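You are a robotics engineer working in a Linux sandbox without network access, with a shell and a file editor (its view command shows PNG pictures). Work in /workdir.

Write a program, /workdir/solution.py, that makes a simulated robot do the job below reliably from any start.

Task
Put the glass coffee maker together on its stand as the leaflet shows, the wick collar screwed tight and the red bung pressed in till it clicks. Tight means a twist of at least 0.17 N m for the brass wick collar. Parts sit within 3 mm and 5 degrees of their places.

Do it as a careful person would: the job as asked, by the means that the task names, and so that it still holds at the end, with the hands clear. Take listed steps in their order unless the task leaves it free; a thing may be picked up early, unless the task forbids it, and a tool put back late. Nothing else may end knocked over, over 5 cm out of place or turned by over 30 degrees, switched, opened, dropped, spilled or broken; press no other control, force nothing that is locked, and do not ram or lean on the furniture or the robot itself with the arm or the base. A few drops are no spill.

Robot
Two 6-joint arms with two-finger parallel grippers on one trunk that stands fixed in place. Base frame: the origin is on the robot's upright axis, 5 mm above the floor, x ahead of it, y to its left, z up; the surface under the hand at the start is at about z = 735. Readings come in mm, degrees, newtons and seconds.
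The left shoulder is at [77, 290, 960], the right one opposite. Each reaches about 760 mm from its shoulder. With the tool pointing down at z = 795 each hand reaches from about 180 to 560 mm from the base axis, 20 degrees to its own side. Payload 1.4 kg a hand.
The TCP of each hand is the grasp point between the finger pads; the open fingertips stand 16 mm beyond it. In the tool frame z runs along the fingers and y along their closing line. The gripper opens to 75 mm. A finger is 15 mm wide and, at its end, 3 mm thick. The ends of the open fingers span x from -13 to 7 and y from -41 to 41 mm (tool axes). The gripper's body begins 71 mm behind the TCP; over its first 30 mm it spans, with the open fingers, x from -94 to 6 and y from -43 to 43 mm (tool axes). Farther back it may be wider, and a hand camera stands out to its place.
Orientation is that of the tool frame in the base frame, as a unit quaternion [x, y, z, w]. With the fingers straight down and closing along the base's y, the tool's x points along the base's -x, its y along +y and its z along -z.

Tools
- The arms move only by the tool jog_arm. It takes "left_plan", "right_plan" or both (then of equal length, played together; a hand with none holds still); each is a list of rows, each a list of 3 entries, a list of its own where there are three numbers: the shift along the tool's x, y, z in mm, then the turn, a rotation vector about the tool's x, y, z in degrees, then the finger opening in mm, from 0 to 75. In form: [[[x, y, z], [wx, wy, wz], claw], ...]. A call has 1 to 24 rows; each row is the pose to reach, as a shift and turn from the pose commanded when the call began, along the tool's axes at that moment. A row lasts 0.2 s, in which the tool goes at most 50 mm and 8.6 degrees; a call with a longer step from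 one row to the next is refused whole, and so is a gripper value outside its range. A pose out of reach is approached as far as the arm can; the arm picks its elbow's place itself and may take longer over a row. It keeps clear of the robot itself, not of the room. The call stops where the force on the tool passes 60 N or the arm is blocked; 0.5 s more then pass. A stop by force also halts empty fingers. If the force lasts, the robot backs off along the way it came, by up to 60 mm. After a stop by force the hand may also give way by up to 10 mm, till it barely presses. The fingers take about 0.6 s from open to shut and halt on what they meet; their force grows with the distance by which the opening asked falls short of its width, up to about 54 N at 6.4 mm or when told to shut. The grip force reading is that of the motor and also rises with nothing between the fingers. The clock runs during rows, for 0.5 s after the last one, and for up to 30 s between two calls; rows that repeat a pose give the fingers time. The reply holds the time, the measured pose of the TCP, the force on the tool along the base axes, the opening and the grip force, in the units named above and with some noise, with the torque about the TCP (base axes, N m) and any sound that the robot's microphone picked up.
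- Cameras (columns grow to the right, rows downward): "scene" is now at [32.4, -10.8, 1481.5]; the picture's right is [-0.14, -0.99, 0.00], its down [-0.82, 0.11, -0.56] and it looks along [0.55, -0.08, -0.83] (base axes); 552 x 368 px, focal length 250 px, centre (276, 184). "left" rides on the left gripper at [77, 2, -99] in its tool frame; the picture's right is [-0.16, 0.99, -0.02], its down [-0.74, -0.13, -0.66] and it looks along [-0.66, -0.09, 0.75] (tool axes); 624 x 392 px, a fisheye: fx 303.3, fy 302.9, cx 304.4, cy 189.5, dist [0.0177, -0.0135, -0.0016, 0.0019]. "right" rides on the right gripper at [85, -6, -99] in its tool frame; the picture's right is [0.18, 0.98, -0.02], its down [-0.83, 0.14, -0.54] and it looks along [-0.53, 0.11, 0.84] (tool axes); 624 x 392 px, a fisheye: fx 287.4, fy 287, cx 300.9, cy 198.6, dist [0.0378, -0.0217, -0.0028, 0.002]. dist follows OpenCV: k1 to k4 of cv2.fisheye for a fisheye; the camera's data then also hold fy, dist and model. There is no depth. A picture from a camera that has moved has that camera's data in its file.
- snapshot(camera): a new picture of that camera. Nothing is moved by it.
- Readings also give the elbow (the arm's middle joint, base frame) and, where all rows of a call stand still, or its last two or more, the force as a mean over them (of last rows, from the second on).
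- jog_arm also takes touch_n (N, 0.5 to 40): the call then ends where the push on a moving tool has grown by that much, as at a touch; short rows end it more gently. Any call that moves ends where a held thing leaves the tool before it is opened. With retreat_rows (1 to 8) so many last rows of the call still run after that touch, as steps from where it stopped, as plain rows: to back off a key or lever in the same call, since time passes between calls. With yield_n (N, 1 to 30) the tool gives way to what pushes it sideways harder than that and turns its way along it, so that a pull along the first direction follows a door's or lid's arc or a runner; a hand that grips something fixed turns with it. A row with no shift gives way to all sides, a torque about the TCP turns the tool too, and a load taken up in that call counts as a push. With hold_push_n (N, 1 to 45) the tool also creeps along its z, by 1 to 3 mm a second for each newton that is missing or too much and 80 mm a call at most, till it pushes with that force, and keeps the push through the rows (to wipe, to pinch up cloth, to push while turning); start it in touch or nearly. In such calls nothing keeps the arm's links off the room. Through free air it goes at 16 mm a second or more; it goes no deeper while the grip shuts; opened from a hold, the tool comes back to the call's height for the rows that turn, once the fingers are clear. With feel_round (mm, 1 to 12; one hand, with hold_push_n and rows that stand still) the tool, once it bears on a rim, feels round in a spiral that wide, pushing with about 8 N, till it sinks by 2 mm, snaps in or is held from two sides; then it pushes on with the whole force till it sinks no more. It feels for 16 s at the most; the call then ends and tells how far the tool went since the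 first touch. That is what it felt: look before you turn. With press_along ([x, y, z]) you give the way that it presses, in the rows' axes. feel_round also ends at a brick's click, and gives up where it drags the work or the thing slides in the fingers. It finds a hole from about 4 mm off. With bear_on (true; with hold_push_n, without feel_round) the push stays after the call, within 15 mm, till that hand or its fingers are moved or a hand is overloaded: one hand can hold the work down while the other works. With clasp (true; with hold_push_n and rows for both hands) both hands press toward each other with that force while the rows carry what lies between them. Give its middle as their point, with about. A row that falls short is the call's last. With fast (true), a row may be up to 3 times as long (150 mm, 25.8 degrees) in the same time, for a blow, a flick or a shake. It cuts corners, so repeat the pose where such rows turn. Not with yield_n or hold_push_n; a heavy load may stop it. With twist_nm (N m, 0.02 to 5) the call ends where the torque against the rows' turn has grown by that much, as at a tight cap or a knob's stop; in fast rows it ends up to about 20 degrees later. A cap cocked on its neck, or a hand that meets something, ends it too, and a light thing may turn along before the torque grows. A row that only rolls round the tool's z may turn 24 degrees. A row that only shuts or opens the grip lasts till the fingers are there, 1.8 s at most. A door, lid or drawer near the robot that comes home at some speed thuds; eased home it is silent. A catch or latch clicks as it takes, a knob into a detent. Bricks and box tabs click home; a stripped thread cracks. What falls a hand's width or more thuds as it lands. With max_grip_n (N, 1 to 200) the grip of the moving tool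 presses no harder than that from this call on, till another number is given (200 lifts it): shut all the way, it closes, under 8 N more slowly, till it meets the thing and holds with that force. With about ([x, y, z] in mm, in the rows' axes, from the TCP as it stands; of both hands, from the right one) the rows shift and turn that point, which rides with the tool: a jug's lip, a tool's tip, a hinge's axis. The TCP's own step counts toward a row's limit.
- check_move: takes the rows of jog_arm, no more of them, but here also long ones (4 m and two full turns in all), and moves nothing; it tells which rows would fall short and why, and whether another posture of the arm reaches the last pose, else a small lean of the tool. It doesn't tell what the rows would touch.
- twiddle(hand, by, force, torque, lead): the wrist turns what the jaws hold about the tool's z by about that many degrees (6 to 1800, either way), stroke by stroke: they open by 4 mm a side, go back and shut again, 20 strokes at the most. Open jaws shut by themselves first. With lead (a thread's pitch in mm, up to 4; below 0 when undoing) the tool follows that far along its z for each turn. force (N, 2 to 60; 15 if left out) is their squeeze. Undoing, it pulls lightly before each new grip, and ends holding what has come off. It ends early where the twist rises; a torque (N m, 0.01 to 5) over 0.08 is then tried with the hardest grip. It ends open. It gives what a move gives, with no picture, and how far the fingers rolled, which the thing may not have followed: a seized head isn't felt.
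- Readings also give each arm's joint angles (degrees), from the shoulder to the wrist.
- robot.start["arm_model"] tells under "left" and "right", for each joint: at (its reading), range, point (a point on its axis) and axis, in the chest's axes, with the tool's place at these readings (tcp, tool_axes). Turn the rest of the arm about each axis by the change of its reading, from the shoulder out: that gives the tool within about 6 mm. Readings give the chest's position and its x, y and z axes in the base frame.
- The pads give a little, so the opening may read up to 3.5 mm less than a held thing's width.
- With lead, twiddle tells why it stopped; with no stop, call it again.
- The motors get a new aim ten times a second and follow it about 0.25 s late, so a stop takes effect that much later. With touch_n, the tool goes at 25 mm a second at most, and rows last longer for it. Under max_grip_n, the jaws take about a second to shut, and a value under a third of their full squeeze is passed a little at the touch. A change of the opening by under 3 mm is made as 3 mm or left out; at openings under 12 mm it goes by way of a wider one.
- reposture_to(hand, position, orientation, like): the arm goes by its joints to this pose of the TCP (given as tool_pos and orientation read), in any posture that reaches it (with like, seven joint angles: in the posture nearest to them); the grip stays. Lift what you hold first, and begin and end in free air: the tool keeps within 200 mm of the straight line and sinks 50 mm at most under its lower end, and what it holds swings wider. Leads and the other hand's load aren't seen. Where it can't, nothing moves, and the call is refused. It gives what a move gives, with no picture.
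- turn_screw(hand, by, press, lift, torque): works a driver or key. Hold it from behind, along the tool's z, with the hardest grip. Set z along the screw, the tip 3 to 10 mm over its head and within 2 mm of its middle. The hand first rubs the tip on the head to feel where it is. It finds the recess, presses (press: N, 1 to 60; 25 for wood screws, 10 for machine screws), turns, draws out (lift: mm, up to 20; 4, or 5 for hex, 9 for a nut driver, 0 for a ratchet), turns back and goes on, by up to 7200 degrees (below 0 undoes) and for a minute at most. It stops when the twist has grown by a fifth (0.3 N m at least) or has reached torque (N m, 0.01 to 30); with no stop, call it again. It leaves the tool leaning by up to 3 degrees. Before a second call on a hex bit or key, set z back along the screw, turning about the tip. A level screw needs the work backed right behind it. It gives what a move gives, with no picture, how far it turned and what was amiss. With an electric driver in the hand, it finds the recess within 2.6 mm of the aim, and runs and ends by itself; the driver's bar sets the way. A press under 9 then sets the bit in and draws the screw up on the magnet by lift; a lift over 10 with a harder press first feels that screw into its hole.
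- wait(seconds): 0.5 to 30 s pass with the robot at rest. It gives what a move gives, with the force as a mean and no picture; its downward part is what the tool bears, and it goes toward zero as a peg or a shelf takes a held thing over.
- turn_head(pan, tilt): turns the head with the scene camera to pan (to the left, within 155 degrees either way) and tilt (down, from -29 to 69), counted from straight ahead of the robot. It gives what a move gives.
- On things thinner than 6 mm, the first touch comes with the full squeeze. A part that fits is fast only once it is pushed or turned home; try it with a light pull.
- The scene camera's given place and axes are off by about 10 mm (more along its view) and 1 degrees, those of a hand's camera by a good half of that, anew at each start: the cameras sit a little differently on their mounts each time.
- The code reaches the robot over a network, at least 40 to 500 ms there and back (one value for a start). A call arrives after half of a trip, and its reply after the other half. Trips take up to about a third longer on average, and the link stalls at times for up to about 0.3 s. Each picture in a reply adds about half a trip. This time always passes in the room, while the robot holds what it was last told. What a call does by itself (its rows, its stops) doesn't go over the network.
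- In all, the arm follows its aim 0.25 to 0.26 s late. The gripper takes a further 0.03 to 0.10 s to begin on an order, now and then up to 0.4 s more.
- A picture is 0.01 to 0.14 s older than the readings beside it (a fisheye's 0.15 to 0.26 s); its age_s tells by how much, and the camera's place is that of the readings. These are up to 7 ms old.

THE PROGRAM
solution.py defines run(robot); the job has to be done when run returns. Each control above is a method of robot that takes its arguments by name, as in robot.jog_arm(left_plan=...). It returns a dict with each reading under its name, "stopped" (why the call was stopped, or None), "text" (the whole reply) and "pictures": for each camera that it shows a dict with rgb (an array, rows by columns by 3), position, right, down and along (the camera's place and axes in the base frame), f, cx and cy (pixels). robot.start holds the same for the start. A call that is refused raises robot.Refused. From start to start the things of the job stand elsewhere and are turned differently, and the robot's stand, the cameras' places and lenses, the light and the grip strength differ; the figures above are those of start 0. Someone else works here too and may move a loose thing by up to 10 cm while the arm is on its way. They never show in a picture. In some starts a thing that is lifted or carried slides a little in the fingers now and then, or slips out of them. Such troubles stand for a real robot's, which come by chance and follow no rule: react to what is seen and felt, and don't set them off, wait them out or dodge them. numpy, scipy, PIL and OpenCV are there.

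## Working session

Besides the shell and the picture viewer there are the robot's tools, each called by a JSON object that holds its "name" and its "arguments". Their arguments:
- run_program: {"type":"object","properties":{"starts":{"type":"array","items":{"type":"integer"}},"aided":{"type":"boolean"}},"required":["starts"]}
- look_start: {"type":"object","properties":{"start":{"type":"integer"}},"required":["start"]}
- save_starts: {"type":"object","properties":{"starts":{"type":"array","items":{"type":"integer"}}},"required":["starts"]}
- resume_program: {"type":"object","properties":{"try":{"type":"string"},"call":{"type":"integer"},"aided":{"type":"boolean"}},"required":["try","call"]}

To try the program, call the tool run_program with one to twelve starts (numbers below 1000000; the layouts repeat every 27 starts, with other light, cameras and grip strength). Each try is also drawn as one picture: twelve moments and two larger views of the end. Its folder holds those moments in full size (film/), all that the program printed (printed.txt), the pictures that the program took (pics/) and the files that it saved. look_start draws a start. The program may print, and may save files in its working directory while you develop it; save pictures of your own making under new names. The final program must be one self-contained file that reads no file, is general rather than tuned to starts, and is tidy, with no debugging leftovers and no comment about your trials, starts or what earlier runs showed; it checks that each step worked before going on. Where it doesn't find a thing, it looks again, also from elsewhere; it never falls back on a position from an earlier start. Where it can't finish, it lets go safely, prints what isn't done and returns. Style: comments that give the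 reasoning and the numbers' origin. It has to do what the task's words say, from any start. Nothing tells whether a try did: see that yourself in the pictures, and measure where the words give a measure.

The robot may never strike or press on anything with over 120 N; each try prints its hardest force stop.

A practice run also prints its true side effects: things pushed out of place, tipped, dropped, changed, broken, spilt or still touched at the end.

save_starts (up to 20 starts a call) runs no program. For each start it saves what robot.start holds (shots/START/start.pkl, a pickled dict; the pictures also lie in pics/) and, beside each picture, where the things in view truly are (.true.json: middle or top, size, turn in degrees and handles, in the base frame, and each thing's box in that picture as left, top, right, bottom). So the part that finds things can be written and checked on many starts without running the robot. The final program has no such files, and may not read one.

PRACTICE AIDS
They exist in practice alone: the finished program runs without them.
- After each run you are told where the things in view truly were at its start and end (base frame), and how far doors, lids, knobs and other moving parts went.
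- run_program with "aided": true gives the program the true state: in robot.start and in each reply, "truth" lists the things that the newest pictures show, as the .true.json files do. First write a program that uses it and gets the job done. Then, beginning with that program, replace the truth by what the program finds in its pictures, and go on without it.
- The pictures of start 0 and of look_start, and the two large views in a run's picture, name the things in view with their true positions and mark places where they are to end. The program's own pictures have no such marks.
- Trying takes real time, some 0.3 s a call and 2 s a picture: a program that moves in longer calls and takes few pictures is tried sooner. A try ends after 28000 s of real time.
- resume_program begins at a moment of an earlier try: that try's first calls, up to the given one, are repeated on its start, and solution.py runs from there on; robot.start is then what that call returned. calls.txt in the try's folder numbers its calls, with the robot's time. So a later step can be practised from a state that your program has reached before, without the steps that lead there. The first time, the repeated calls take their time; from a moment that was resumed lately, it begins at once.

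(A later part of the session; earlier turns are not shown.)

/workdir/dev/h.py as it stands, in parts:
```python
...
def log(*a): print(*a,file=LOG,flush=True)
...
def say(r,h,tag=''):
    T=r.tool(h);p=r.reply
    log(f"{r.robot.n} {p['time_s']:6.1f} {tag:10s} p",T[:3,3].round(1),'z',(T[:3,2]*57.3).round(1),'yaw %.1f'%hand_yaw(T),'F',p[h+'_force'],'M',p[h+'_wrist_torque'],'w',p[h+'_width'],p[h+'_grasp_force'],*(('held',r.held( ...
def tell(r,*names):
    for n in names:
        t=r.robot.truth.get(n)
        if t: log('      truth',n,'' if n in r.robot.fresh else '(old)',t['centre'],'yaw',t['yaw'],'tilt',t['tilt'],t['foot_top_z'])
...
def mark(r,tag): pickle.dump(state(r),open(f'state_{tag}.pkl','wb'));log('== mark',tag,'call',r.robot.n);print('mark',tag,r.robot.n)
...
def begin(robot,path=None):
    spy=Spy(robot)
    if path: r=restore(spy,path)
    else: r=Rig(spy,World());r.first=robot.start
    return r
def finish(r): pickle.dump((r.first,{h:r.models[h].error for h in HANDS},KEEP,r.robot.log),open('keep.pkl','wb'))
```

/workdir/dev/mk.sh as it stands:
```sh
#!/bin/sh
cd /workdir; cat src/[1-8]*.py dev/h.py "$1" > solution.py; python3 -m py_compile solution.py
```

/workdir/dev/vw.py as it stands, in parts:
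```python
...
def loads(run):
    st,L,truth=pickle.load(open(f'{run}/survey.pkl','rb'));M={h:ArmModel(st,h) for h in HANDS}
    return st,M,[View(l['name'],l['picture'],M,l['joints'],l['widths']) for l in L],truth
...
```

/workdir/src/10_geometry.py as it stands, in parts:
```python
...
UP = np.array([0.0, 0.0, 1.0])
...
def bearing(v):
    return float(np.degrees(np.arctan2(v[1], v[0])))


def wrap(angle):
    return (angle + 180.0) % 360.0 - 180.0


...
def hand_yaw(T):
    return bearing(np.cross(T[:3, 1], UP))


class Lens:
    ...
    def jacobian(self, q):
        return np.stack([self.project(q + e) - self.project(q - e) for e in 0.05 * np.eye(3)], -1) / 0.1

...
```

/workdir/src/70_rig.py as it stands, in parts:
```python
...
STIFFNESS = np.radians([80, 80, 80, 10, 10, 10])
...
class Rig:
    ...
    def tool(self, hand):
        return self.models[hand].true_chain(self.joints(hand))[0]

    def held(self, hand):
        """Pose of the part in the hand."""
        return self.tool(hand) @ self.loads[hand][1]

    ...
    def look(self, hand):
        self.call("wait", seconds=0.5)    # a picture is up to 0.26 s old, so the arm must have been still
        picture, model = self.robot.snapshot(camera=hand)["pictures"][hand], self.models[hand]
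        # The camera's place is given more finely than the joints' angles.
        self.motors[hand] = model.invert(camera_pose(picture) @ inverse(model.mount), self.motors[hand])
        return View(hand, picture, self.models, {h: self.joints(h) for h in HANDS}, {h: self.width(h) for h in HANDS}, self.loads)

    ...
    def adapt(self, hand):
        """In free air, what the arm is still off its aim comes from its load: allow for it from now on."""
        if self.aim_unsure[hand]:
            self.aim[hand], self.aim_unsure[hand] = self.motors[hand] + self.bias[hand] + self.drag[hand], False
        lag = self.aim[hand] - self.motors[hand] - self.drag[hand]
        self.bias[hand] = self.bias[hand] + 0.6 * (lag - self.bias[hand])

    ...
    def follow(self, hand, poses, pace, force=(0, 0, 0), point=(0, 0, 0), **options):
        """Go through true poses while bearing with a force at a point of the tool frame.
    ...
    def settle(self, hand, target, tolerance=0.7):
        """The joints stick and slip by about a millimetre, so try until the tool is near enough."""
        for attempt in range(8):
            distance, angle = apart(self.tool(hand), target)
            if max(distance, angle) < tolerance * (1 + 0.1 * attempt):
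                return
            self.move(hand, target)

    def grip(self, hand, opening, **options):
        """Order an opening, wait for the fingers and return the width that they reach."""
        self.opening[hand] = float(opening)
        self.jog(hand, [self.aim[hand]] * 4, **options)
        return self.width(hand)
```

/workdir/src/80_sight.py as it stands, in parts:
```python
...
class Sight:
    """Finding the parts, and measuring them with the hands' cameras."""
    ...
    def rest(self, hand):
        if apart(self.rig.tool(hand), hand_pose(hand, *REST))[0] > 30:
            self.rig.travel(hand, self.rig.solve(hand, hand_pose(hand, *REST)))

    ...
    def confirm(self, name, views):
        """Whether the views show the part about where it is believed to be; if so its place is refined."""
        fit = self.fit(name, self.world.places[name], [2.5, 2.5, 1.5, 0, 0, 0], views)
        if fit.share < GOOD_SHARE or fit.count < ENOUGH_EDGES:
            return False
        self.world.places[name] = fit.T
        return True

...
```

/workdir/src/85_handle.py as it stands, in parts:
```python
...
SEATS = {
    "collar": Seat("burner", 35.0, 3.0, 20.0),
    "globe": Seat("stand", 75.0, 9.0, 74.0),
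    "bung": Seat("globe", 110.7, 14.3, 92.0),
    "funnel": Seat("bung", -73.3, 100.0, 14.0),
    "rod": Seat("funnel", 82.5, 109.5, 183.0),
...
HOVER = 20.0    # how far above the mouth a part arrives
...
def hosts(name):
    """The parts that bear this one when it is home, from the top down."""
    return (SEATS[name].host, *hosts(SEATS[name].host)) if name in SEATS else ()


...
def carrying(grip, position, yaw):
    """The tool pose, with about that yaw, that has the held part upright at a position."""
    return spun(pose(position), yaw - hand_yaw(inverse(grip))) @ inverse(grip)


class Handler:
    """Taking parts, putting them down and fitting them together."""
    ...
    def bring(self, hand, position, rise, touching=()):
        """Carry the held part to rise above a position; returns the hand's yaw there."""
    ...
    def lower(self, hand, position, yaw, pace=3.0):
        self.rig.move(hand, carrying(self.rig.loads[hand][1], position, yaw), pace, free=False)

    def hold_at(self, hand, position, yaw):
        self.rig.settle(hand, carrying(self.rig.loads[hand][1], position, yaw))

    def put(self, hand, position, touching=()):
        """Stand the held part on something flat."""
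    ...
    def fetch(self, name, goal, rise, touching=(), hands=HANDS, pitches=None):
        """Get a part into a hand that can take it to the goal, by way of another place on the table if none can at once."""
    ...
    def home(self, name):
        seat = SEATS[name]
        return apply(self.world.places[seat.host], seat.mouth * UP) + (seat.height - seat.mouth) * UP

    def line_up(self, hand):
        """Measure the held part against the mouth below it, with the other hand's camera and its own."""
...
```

```bash
cd /workdir && for r in 008 009; do echo == $r; ls runs/${r}_start5 | tr '\n' ' '; cut -c1-230 runs/${r}_start5/printed.txt | head -60; done; sed -n '/^def run/,$p' runs/009_start5/solution.py | head -50
```

```text
== 008
calls.txt film film.png log.pkl pics printed.txt solution.py  133.0 start          p [389.41 268.22 792.61] z [  0.3   0.  -57.3] yaw 64.8 F [-0.5  0.5 -0.2] M [-0.01, -0.03, -0.01] w 29.1 50.3
[-0.010055510891304091, -0.05178134822475658, 0.9986078202561511]
 135.2 push4          p [391.17 268.25 786.69] z [  0.71   0.   -57.3 ] yaw 64.7 F [-1.5 -0.8  4.3] M [0.02, -0.06, 0.02] w 29.1 51.1
time_s: 135.2
left_tool_pos: [391.3, 268.4, 787.3]
left_orientation: [-0.54, 0.841, 0.019, -0.022]
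left_force: [-1.5, -0.8, 4.3]
left_mean force: [-0.87, 0.19, 3.98]
left_wrist_torque: [0.02, -0.06, 0.02]
left_width: 29.1
left_grasp_force: 51.1
left_joint angles: [-1.1, 33.2, 0.0, 108.4, 41.8, 90.5, 64.3]
left_elbow: [224.2, 302.8, 1181.1]
right_tool_pos: [249.6, -479.2, 1001.9]
right_orientation: [0.206, 0.965, -0.064, 0.151]
right_force: [-0.5, 0.0, -0.3]
right_mean force: [0.29, 0.04, -0.08]
right_wrist_torque: [-0.02, -0.03, -0.01]
right_width: 75.0
right_grasp_force: 0.1
right_joint angles: [-41.9, -10.4, 0.0, 108.8, 62.9, 87.8, -17.5]
right_elbow: [39.0, -281.7, 1220.0]
left joints allow a turn about the tool's z of: [190.0, -50.0]
chest position: [-0.2, -0.1, 960.1]
chest axes: [[1.0, 0.0, 0.0001], [0.0, 1.0, 0.0], [-0.0001, 0.0, 1.0]]
head pan, tilt: [-5.1, 57.6]
       collar  [392.0, 269.0, 781.0] yaw -26.0 tilt 0 [770.0, 792.0]
       burner  [390.0, 268.0, 751.0] yaw -62.0 tilt 0 [732.0, 770.0]
 137.1 push10         p [391.03 267.61 786.56] z [  0.64  -0.31 -57.3 ] yaw 64.5 F [-2.8  1.9  9.9] M [0.07, 0.0, 0.0] w 29.1 50.7
       collar  [392.0, 269.0, 781.0] yaw -26.0 tilt 1 [770.0, 793.0]
       burner  [390.0, 268.0, 751.0] yaw -62.0 tilt 0 [732.0, 770.0]
 139.6 turn           p [392.57 265.67 782.68] z [  0.07  -1.32 -57.28] yaw 11.3 F [ 0.2 -0.6 16.1] M [0.23, 0.08, 0.05] w 29.3 51.0
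       collar  [394.0, 266.0, 778.0] yaw -79.0 tilt 0 [767.0, 789.0]
       burner  [394.0, 266.0, 751.0] yaw -67.0 tilt 0 [732.0, 771.0]
 142.1 turn           p [393.22 266.06 782.35] z [ -0.71  -0.59 -57.29] yaw -42.7 F [ 2.2 -1.2 16.8] M [-0.22, -0.09, 0.09] w 29.3 51.4
       collar  [394.0, 266.0, 778.0] yaw -133.0 tilt 0 [767.0, 789.0]
       burner  [394.0, 266.0, 751.0] yaw -68.0 tilt 0 [732.0, 770.0]
 144.6 turn           p [395.35 267.79 782.18] z [ -0.17   1.65 -57.28] yaw -96.8 F [ 2.6 -2.9 18.3] M [-0.12, 0.43, 0.06] w 29.1 51.4
       collar  [396.0, 267.0, 777.0] yaw 173.0 tilt 0 [766.0, 788.0]
       burner  [396.0, 267.0, 751.0] yaw -71.0 tilt 0 [732.0, 770.0]
   ! {'stopped': 'stopped in row 1 (left hand): the force on the tool passed its limit at 60 N (the readings are from after the stop); the commanded pose is now the measured one', 'stops so far': '1, the hardest at 60 N'}
 145.6 open           p [395.65 268.63 774.92] z [ -0.61   2.02 -57.26] yaw -97.5 F [ 4.3 -3.  -2.9] M [0.09, -0.01, 0.07] w 44.1 0.1
       collar  [395.0, 270.0, 777.0] yaw 171.0 tilt 0 [766.0, 788.0]
       burner  [395.0, 270.0, 751.0] yaw -72.0 tilt 0 [732.0, 770.0]
   ! {'stops so far': '1, the hardest at 60 N'}
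   ! {'stops so far': '1, the hardest at 60 N'}
   ! {'stops so far': '1, the hardest at 60 N'}
   ! {'stops so far': '1, the hardest at 60 N'}
   ! {'stops so far': '1, the hardest at 60 N'}
 161.1 regrip         p [394.94 270.6  783.47] z [  0.2   -0.05 -57.3 ] yaw 65.3 F [ 1.7 -0.2 -0.9] M [0.02, 0.03, 0.03] w 28.9 51.1
   ! {'stops so far': '1, the hardest at 60 N'}
 163.5 turn           p [395.44 270.67 782.92] z [  0.2  -0.4 -57.3] yaw 12.2 F [-1.2 -0.7 15. ] M [0.4, -0.06, 0.01] w 28.9 51.0
       collar  [395.0, 271.0, 777.0] yaw 118.0 tilt 0 [766.0, 788.0]
       burner  [395.0, 270.0, 751.0] yaw -76.0 tilt 0 [732.0, 771.0]
   ! {'stops so far': '1, the hardest at 60 N'}
 165.9 turn           p [396.11 270.58 782.54] z [  0.04   0.1  -57.3 ] yaw -41.9 F [ 2.2 -0.4 17.1] M [-0.18, 0.04, 0.13] w 28.9 51.1
       collar  [396.0, 271.0, 777.0] yaw 64.0 tilt 0 [766.0, 788.0]
       burner  [396.0, 271.0, 751.0] yaw -78.0 tilt 0 [732.0, 770.0]
   ! {'stops so far': '1, the hardest at 60 N'}
 168.4 turn           p [398.76 272.9  782.25] z [  0.37   0.91 -57.29] yaw -95.7 F [ 0.3 -2.5 18.7] M [-0.25, 0.18, 0.07] w 28.9 50.7
== 009
calls.txt film film.png log.pkl pics printed.txt solution.py  135.2 push4          p [391.17 268.25 786.69] z [  0.71   0.   -57.3 ] yaw 64.7 F [-1.5 -0.8  4.3] M [0.02, -0.06, 0.02] w 29.1 51.1
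       collar  [392.0, 269.0, 781.0] yaw -26.0 tilt 0 [770.0, 792.0]
       burner  [390.0, 268.0, 751.0] yaw -62.0 tilt 0 [732.0, 770.0]
   ! {'the left tool went since the first touch': [-0.5, -0.1, 0.2]}
 152.3 feel           p [389.84 270.06 786.73] z [  3.93  -2.74 -57.1 ] yaw 64.9 F [-0.9 -0.9  8.7] M [-0.05, 0.0, 0.09] w 29.1 50.8
dth: 75.0
right_grasp_force: 0.0
right_joint angles: [-41.9, -10.4, 0.0, 108.8, 62.9, 87.8, -17.5]
right_elbow: [39.0, -281.7, 1220.0]
left joints allow a turn about the tool's z of: [190.0, -50.0]
the left tool went since the first touch: [-0.5, -0.1, 0.2]
chest position: [-0.2, -0.2, 960.1]
chest axes: [[1.0, 0.0, 0.0001], [0.0, 1.0, 0.0001], [-0.0001, -0.0001, 1.0]]
head pan, tilt: [-5.1, 57.6]
       collar  [392.0, 269.0, 782.0] yaw -26.0 tilt 5 [769.0, 794.0]
       burner  [391.0, 264.0, 751.0] yaw -62.0 tilt 0 [732.0, 770.0]
 155.2 turn           p [383.31 276.28 783.41] z [ -3.29  -2.18 -57.16] yaw -14.4 F [-6.1 -1.8 11.7] M [0.04, -0.49, 0.09] w 29.3 50.5
       collar  [384.0, 275.0, 779.0] yaw -104.0 tilt 3 [767.0, 791.0]
       burner  [383.0, 275.0, 752.0] yaw -85.0 tilt 2 [732.0, 773.0]
 158.1 turn           p [388.06 282.62 782.87] z [ -2.13   4.65 -57.07] yaw -94.6 F [-0.2 -0.3 12.8] M [-0.39, -0.29, 0.07] w 29.3 51.3
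       collar  [389.0, 283.0, 778.0] yaw 177.0 tilt 2 [767.0, 790.0]
       burner  [389.0, 284.0, 752.0] yaw -105.0 tilt 2 [732.0, 772.0]
 160.4 unload         p [387.27 282.28 782.53] z [ -1.87   4.73 -57.07] yaw -94.8 F [0.6 0.4 6.1] M [-0.25, -0.14, 0.01] w 29.3 51.3
 161.9 yield          p [387.27 282.28 782.53] z [ -1.87   4.73 -57.07] yaw -94.8 F [ 1.2 -0.1  5.6] M [-0.13, -0.16, 0.03] w 29.3 51.1
 163.3 open           p [382.08 279.97 778.11] z [ -3.2    3.8  -57.08] yaw -94.8 F [ 0.  -0.8  2.9] M [0.08, -0.06, 0.07] w 44.3 0.0
       collar  [389.0, 284.0, 778.0] yaw 176.0 tilt 0 [767.0, 789.0]
       burner  [389.0, 284.0, 751.0] yaw -105.0 tilt 0 [732.0, 770.0]
 176.1 back           p [379.71 281.23 775.88] z [ -1.74  -0.25 -57.27] yaw 64.2 F [ 5.2  0.7 -0.2] M [0.02, 0.06, -0.07] w 44.3 0.2
 179.6 regrip         p [388.7  283.06 784.17] z [  0.38   0.01 -57.3 ] yaw 65.3 F [-0.5 -0.9 -0.4] M [0.02, 0.01, 0.05] w 0.0 39.4
 182.3 turn           p [390.21 280.75 745.96] z [  0.25  -0.43 -57.3 ] yaw -14.0 F [-4.9  0.5 15.8] M [0.01, -0.17, 0.1] w 0.0 39.0
       collar  [359.0, 269.0, 778.0] yaw -91.0 tilt 0 [767.0, 789.0]
       burner  [359.0, 269.0, 751.0] yaw -13.0 tilt 0 [732.0, 770.0]
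 185.2 turn           p [397.41 283.05 743.01] z [  0.63   2.56 -57.24] yaw -93.5 F [-4.1 -4.  30.4] M [-0.24, -0.24, -0.02] w 0.0 39.6
       collar  [359.0, 269.0, 778.0] yaw -91.0 tilt 0 [767.0, 789.0]
       burner  [359.0, 269.0, 751.0] yaw -13.0 tilt 0 [732.0, 770.0]
 187.5 unload         p [399.39 282.09 746.27] z [  1.44   0.98 -57.27] yaw -94.5 F [ 2.2 -2.5  7.7] M [-0.11, -0.02, 0.04] w 0.0 39.0
 189.0 yield          p [399.39 282.1  746.3 ] z [  1.52   0.9  -57.27] yaw -94.5 F [ 3.7 -1.4  6.3] M [0.0, -0.02, 0.07] w 0.0 40.0
 190.4 open           p [418.34 280.63 748.4 ] z [  5.61   0.06 -57.02] yaw -95.2 F [ 3.  -0.5  5.8] M [-0.03, -0.01, 0.06] w 44.1 0.2
       collar  [359.0, 269.0, 778.0] yaw -91.0 tilt 0 [767.0, 789.0]
       burner  [359.0, 269.0, 751.0] yaw -13.0 tilt 0 [732.0, 770.0]
 203.2 back           p [368.59 271.69 748.08] z [ -6.58  -3.87 -56.79] yaw 63.9 F [-0.2 -1.6  6.4] M [-0.03, -0.22, -0.09] w 44.3 0.0
 213.6 regrip         p [517.06 335.68 771.47] z [ 23.56  12.22 -50.78] yaw 69.7 F [-1.8  0.6  0.7] M [-0.04, 0.03, -0.04] w 0.0 39.3
 216.3 turn           p [523.36 336.64 746.58] z [ 17.77 -22.6  -49.56] yaw -9.2 F [-9.1  1.5 15. ] M [0.03, -0.09, 0.08] w 0.0 39.0
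       collar  [350.0, 249.0, 778.0] yaw -90.0 tilt 0 [767.0, 789.0]
       burner  [350.0, 249.0, 751.0] yaw -11.0 tilt 0 [732.0, 770.0]
Traceback (most recent call last):
  File "solution.py", line 1012, in run
    try: go(d)
         ~~^^^
  File "solution.py", line 1031, in go
    r=roll(-80,hold_push_n=push,press_along=down(),twist_nm=0.25);d.say(h,'turn');d.look(h);d.tell('collar','burner')
  File "solution.py", line 1025, in roll
    return d.jog(h,[d.models[h].chain(q)[0] for q in post[1:]],**k)
                    ~~~~~~~~~~~~~~~~~^^^
  File "solution.py", line 168, in chain
    R = R @ turn(self.axes[i] * (joints[i] - self.home[i]))
def run(robot):
    d=Dev(robot,START)
    try: go(d)
    finally: d.save()
START=None
START=5
def go(d):
    h='left';w=d.world;d.opening[h]=0.
    def down():
        T=d.tool(h);q=d.solve(h,shifted(T,-10*UP),d.motors[h],-9);q0=d.solve(h,T,d.motors[h],-9);m=d.models[h]
        return unit((inverse(m.chain(q0)[0])@m.chain(q)[0])[:3,3]).tolist()
    def still(n,**k): return d.call('jog_arm',**{h+'_plan':[[[0,0,0],[0,0,0],d.opening[h]]]*n},**k)
    def roll(a,**k):
        T=d.tool(h);c=T[:3,3];post=[d.motors[h]];n=int(abs(a)/7.5)+1
        for b in np.arange(1,n+1)*a/n: post.append(d.solve(h,pose(c,turn([0,0,b])@T[:3,:3]),post[-1],-5))
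        return d.jog(h,[d.models[h].chain(q)[0] for q in post[1:]],**k)
    r=still(8,hold_push_n=4,press_along=down());d.say(h,'push4');d.look(h);d.tell('collar','burner')
    r=still(6,hold_push_n=10,press_along=down(),feel_round=3);d.say(h,'feel');print(r['text'][-400:]);d.look(h);d.tell('collar','burner')
    for stroke in range(6):
        push=10 if stroke<1 else 30
        for k in range(2):
            r=roll(-80,hold_push_n=push,press_along=down(),twist_nm=0.25);d.say(h,'turn');d.look(h);d.tell('collar','burner')
            if r['stopped']: break
        still(8,hold_push_n=1,press_along=down());d.say(h,'unload')
        still(5,yield_n=1);d.say(h,'yield');T=d.tool(h)
        d.grip(h,44);d.say(h,'open');d.look(h);d.tell('collar','burner')
        if r['stopped']: return
        G=pose(T[:3,3],hand_axes(65,0));d.move(h,G,pace=36);d.say(h,'back');d.settle(h,G,1.5);d.grip(h,0);d.say(h,'regrip')
```

```bash
cd /workdir && cat > dev/x11.py <<'E'
def wrench_lag(r,h):
    T,J=r.models[h].jacobian(r.motors[h]);return -(J[:3].T@np.array(r.reply[h+'_force'])/1000+J[3:].T@np.array(r.reply[h+'_wrist_torque']))/STIFFNESS
def run(robot):
    r=begin(robot,'/workdir/runs/016_start5/state_survey.pkl');S=Sight(r);H=Handler(r,S);w=r.world
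    try:
        h='left';m=r.models[h];spot=np.array([400,280,w.table])
        g=H.fetch('burner',spot,30);H.put(g,spot);tell(r,'burner');mark(r,'spot')
        S.confirm('burner',[r.look(g)]);tell(r,'burner')
        n='collar';seat=SEATS[n];H.fetch(n,H.home(n),seat.entry+HOVER,hosts(n),(h,),(0,));mark(r,'picked')
        yaw=H.bring(h,H.home(n),seat.entry+HOVER,hosts(n));H.hold_at(h,H.home(n)+(seat.entry+8)*UP,yaw)
        H.line_up(h);tell(r,n,'burner');H.hold_at(h,H.home(n)+(seat.entry+3)*UP,yaw);say(r,h);r.look(h);tell(r,n,'burner');mark(r,'over')
        H.lower(h,H.home(n)+(seat.entry-2)*UP,yaw,1.5);say(r,h);r.look(h);tell(r,n,'burner')
        tip=np.array([0,0,8.]);radial=bearing(spot-m.base)
        def twist(by,F):
            T=r.tool(h);c=r.held(h)[:3,3]*[1,1,0];y0=hand_yaw(T);k=int(abs(by)/7)+1
            G=[carrying(r.loads[h][1],r.held(h)[:3,3],y0-by*(i+1)/k) for i in range(k)]
            ok=r.follow(h,G,25,-F*UP,tip);say(r,h,f'tw{F}');log('       lag',(r.aim[h]-r.motors[h]-r.bias[h]).round(1),wrench_lag(r,h).round(1));r.look(h);tell(r,'collar','burner')
        twist(0.1,5);twist(0.1,10)
        for k in range(3): twist(30,10)
        mark(r,'engaged')
    finally: finish(r)
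E
dev/mk.sh dev/x11.py
```

```text
(no output)
```

{"name": "resume_program", "arguments": {"try": "016_start5", "call": 72, "aided": true}}

```text
start 5: the program ran to its end; ended at 184 s after 83 calls; force stops 0; side effects: balloon wick is still touched; picture: runs/023_start5/film.png
truly, at the start (base frame, mm): coffee maker stand middle [481.0, -97.0, 777.0], turned -100.0 degrees; copper spirit burner middle [474.0, 51.0, 751.0], turned -88.0 degrees; glass globe middle [563.0, 192.0, 795.0], turned -85.0 degrees; glass funnel middle [538.0, -348.0, 843.0], turned -92.0 degrees; blue filter rod middle [541.0, -258.0, 798.0], turned -92.0 degrees; black funnel lid middle [352.0, -208.0, 750.0], turned -114.0 degrees; brass wick collar middle [395.0, 153.0, 743.0], turned -114.0 degrees; red rubber bung middle [463.0, 165.0, 746.0], turned -101.0 degrees
truly, at the end (base frame, mm): coffee maker stand middle [481.0, -97.0, 777.0], turned -100.0 degrees; copper spirit burner middle [396.0, 280.0, 751.0], turned -61.0 degrees; glass globe middle [558.0, 274.0, 795.0], turned -85.0 degrees; glass funnel middle [538.0, -348.0, 843.0], turned -92.0 degrees; blue filter rod middle [541.0, -258.0, 798.0], turned -92.0 degrees; black funnel lid middle [352.0, -208.0, 750.0], turned -114.0 degrees; brass wick collar middle [396.0, 280.0, 778.0], turned -141.0 degrees; red rubber bung middle [463.0, 165.0, 746.0], turned -101.0 degrees; leaflet middle [735.0, 159.0, 865.0], turned -89.0 degrees
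mark spot 97
mark picked 119
mark over 137
mark engaged 155
```

```bash
cd /workdir && cut -c1-220 runs/023_start5/dbg.txt; python3 dev/kv.py 023_start5
```

```text
72 89s >fetch burner [400.  280.  722.6] 30
72 89s >pick burner Plan(score=34.0, hand='left', pitch=25) ()
     fit burner   [76] d [ 0.2 -0.7 -0.2] rot [-0. -0. -0.] share 0.60 n 263
     fit burner   [82] d [-0.7 -0.3  0.7] rot [-0. -0.  0.] share 0.57 n 317
     fit burner   [89] d [-0.2 -0.2 -0.3] rot [-0.   0.1  0. ] share 0.64 n 305
91 112s >put left [400.  280.  722.6]
91 112s >bring left [400.  280.  722.6] 30 ()
94 119s >lower left [400.  280.  720.1] -3.345828455560424
95 120s >release left
      truth burner  [397.0, 280.0, 751.0] yaw -61.0 tilt 0 [732.0, 770.0]
== mark spot call 97
     fit burner   [99] d [ 0.4 -0.7  0.9] rot [ 0. -0.  0.] share 0.70 n 263
      truth burner  [397.0, 280.0, 751.0] yaw -61.0 tilt 0 [732.0, 770.0]
99 125s >fetch collar [404.5 280.  758.5] 23.0 ('burner',) ('left',) (0,)
99 125s >pick collar Plan(score=32.0, hand='left', pitch=0) ('burner',)
     fit collar   [103] d [-1.5  0.   0.6] rot [ 0. -0. -0.] share 0.90 n 128
     fit collar   [110] d [-0.  -0.3  0.3] rot [ 0. -0.  0.] share 0.80 n 156
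     fit collar   [117] d [-0.7 -0.1 -1.3] rot [-0.  -0.1  0. ] share 0.80 n 126
== mark picked call 119
119 146s >bring left [404.5 280.  758.5] 23.0 ('burner',)
124 153s >line_up left
124 153s >watch right
     fit ^burner  [128] d [-1.5  1.6  0.4] rot [-0.  0.  0.] share 0.80 n 129
     fit ^burner  [131] d [-0.7  0.7  0.6] rot [-0.  0.  0.] share 0.87 n 98
     fit ^burner  [133] d [-2.9  1.3  2.1] rot [0. 0. 0.] share 0.95 n 112
     fit collar   [128, 131, 133] d [ 2.  -1.4  0.5] rot [0.  0.1 0. ] share 0.74 n 236
      truth collar  [399.0, 279.0, 790.0] yaw -124.0 tilt 0 [779.0, 801.0]
      truth burner  [397.0, 280.0, 751.0] yaw -61.0 tilt 0 [732.0, 770.0]
135  169.5            p [403.3 280.7 784.5] z [ -0.   -0.  -57.3] yaw -3.3 F [-2.5, 0.5, -0.3] M [0.01, -0.03, -0.02] w 29.1 50.9 held [404.8 279.5 764.8]
      truth collar  [397.0, 279.0, 785.0] yaw -125.0 tilt 0 [774.0, 796.0]
      truth burner  [397.0, 280.0, 751.0] yaw -61.0 tilt 0 [732.0, 770.0]
== mark over call 137
137 171s >lower left [404.5 280.  759.5] -3.307247993450595 1.5
138  172.2            p [402.6 281.  779.3] z [ -0.3  -0.  -57.3] yaw -3.3 F [-1.1, 0.0, 0.1] M [0.03, 0.04, 0.02] w 29.1 50.6 held [404.1 279.7 759.6]
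      truth collar  [396.0, 279.0, 780.0] yaw -125.0 tilt 0 [769.0, 791.0]
      truth burner  [397.0, 280.0, 751.0] yaw -61.0 tilt 0 [732.0, 770.0]
141  174.2 tw5        p [402.6 280.9 777.1] z [ -0.2  -0.  -57.3] yaw -3.3 F [2.3, -0.8, 5.9] M [0.17, -0.13, 0.02] w 29.1 50.6 held [404.1 279.7 757.4]
       lag [-0.1  0.4  1.  -1.4  0.2 -0.3] [-0.1  1.7  1.4  1.9 -0.4 -0.3]
      truth collar  [397.0, 279.0, 778.0] yaw -125.0 tilt 0 [767.0, 789.0]
      truth burner  [397.0, 279.0, 751.0] yaw -61.0 tilt 0 [732.0, 770.0]
144  176.4 tw10       p [402.3 281.2 777.2] z [  0.1  -0.  -57.3] yaw -3.3 F [-3.8, -0.5, 8.9] M [0.05, -0.04, -0.09] w 29.1 50.7 held [403.9 279.9 757.5]
       lag [-0.1  2.2  1.1 -2.4  0.2 -0.3] [-0.2  1.6 -0.  -7.8  0.3  0.3]
      truth collar  [396.0, 279.0, 778.0] yaw -125.0 tilt 0 [767.0, 789.0]
      truth burner  [396.0, 279.0, 751.0] yaw -61.0 tilt 0 [732.0, 770.0]
   ! 147 {'left hand out of reach, approached as far as the arm can': 'row 6 (row 6: the arm would meet the other arm; short by 1.0 mm and 4.0 degrees)'}
147  179.4 tw10       p [402.5 280.8 777.1] z [ -0.1  -0.3 -57.3] yaw -19.7 F [0.5, -0.1, 8.1] M [0.21, -0.11, 0.03] w 29.1 51.4 held [403.6 279.  757.4]
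       lag [ 0.   0.   0.3 -0.4 -0.   0.1] [ 0.   2.   1.1 -1.4 -1.7 -0.3]
      truth collar  [396.0, 280.0, 778.0] yaw -141.0 tilt 0 [767.0, 789.0]
      truth burner  [396.0, 280.0, 751.0] yaw -61.0 tilt 0 [732.0, 770.0]
   ! 150 {'left hand out of reach, approached as far as the arm can': 'row 1 (row 1: the arm would meet the other arm; short by 5.0 mm and 2.0 degrees)'}
150  181.3 tw10       p [402.5 280.8 777.1] z [ -0.1  -0.3 -57.3] yaw -19.7 F [0.3, -0.5, 7.8] M [0.17, -0.06, 0.0] w 29.1 51.1 held [403.6 279.  757.4]
       lag [ 0.   0.   0.3 -0.4 -0.   0.1] [-0.1  1.8  1.  -1.8 -1.  -0.2]
      truth collar  [396.0, 280.0, 778.0] yaw -141.0 tilt 0 [767.0, 789.0]
      truth burner  [396.0, 280.0, 751.0] yaw -61.0 tilt 0 [732.0, 770.0]
   ! 153 {'left hand out of reach, approached as far as the arm can': 'row 1 (row 1: the arm would meet the other arm; short by 4.0 mm and 2.0 degrees)'}
153  183.2 tw10       p [402.5 280.8 777.1] z [ -0.1  -0.3 -57.3] yaw -19.7 F [0.0, -0.5, 7.9] M [0.16, -0.06, 0.05] w 29.1 50.8 held [403.6 279.  757.4]
       lag [ 0.   0.   0.3 -0.4 -0.   0.1] [-0.1  1.8  0.9 -2.3 -0.9 -0.5]
      truth collar  [396.0, 280.0, 778.0] yaw -141.0 tilt 0 [767.0, 789.0]
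      truth burner  [396.0, 280.0, 751.0] yaw -61.0 tilt 0 [732.0, 770.0]
== mark engaged call 155
```

View /workdir/v/a.png

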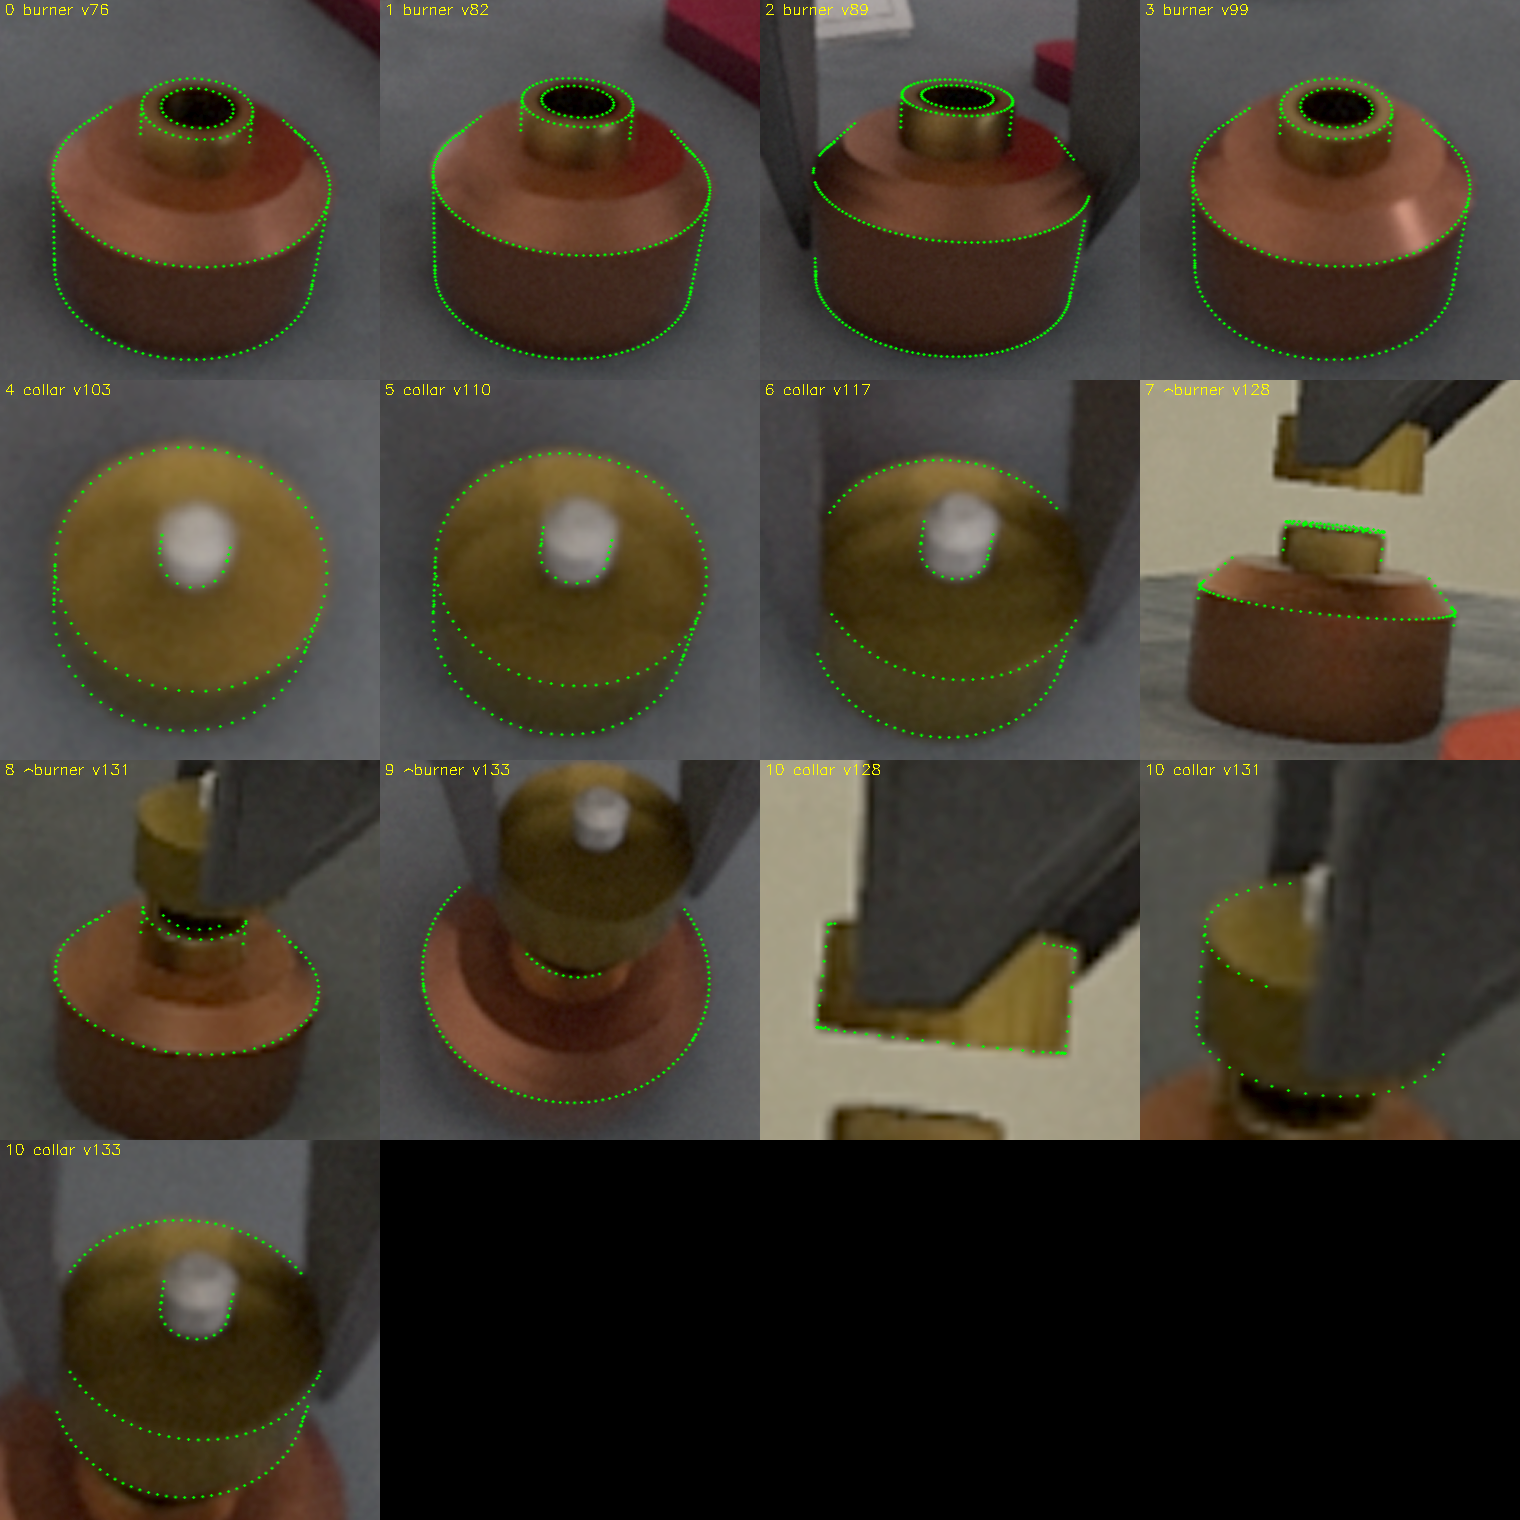

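```bash
cd /workdir && cat > dev/x11.py <<'E'
def run(robot):
    r=begin(robot,'/workdir/runs/023_start5/state_over.pkl');S=Sight(r);H=Handler(r,S);w=r.world
    try:
        h='left';m=r.models[h];n='collar';seat=SEATS[n];yaw=hand_yaw(r.tool(h));w.places['globe'][:2,3]=[566,276]
        S.rest('right')
        H.lower(h,H.home(n)+(seat.entry-3)*UP,yaw,1.5);say(r,h)
        tip=np.array([0,0,8.]);c=r.held(h)[:3,3];radial=bearing(c-m.base)
        def rel():
            t=r.robot.truth;return t['collar']['yaw'],t['burner']['yaw'],wrap(t['collar']['yaw']-t['burner']['yaw']),t['collar']['foot_top_z'],t['burner']['centre'][:2]
        def twist(by,F,pace=25):
            y0=hand_yaw(r.tool(h));k=int(abs(by)/7)+1
            G=[carrying(r.loads[h][1],c,y0-by*(i+1)/k) for i in range(k)]
            ok=r.follow(h,G,pace,-F*UP,tip);p=r.reply;lag=(r.aim[h]-r.motors[h]-r.bias[h]).round(1);r.look(h);q=r.reply
            log(r.robot.n,'F',F,'yaw %.0f'%hand_yaw(r.tool(h)),'d',(r.held(h)[:3,3]-c).round(1),p[h+'_force'],'Mz',p[h+'_wrist_torque'][2],q[h+'_wrist_torque'][2],'lag',lag,*rel())
        for stroke in range(7):
            twist(0.1,10);twist(0.1,20)
            while wrap(hand_yaw(r.tool(h))-radial)>-60: twist(40,20)
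            twist(0.1,0);T=r.tool(h);r.grip(h,44);c=r.held(h)[:3,3]
            ys=np.linspace(hand_yaw(T),radial+90,25)[1:];r.follow(h,[carrying(r.loads[h][1],c,y) for y in ys],36);r.adapt(h)
            v=r.look(h);S.confirm('burner',[v]);c=w.places['burner'][:3,3]+34*UP
            r.settle(h,carrying(r.loads[h][1],c,radial+90));r.grip(h,0);say(r,h,'regrip');mark(r,f's{stroke}')
    finally: finish(r)
E
dev/mk.sh dev/x11.py
```

```text
(no output)
```

{"name": "resume_program", "arguments": {"try": "023_start5", "call": 137, "aided": true}}

```text
start 5: the program ran to its end; ended at 419 s after 207 calls; force stops 0; side effects: balloon wick is still touched; picture: runs/024_start5/film.png
truly, at the start (base frame, mm): coffee maker stand middle [481.0, -97.0, 777.0], turned -100.0 degrees; copper spirit burner middle [474.0, 51.0, 751.0], turned -88.0 degrees; glass globe middle [563.0, 192.0, 795.0], turned -85.0 degrees; glass funnel middle [538.0, -348.0, 843.0], turned -92.0 degrees; blue filter rod middle [541.0, -258.0, 798.0], turned -92.0 degrees; black funnel lid middle [352.0, -208.0, 750.0], turned -114.0 degrees; brass wick collar middle [395.0, 153.0, 743.0], turned -114.0 degrees; red rubber bung middle [463.0, 165.0, 746.0], turned -101.0 degrees
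truly, at the end (base frame, mm): coffee maker stand middle [481.0, -97.0, 777.0], turned -100.0 degrees; copper spirit burner middle [400.0, 282.0, 751.0], turned -64.0 degrees; glass globe middle [558.0, 274.0, 795.0], turned -85.0 degrees; glass funnel middle [538.0, -348.0, 843.0], turned -92.0 degrees; blue filter rod middle [541.0, -258.0, 798.0], turned -92.0 degrees; black funnel lid middle [352.0, -208.0, 750.0], turned -114.0 degrees; brass wick collar middle [400.0, 282.0, 774.0], turned -83.0 degrees; red rubber bung middle [463.0, 165.0, 746.0], turned -101.0 degrees; leaflet middle [735.0, 159.0, 865.0], turned -89.0 degrees
mark s0 163
mark s1 192
mark s2 223
mark s3 252
mark s4 283
mark s5 312
mark s6 344
```

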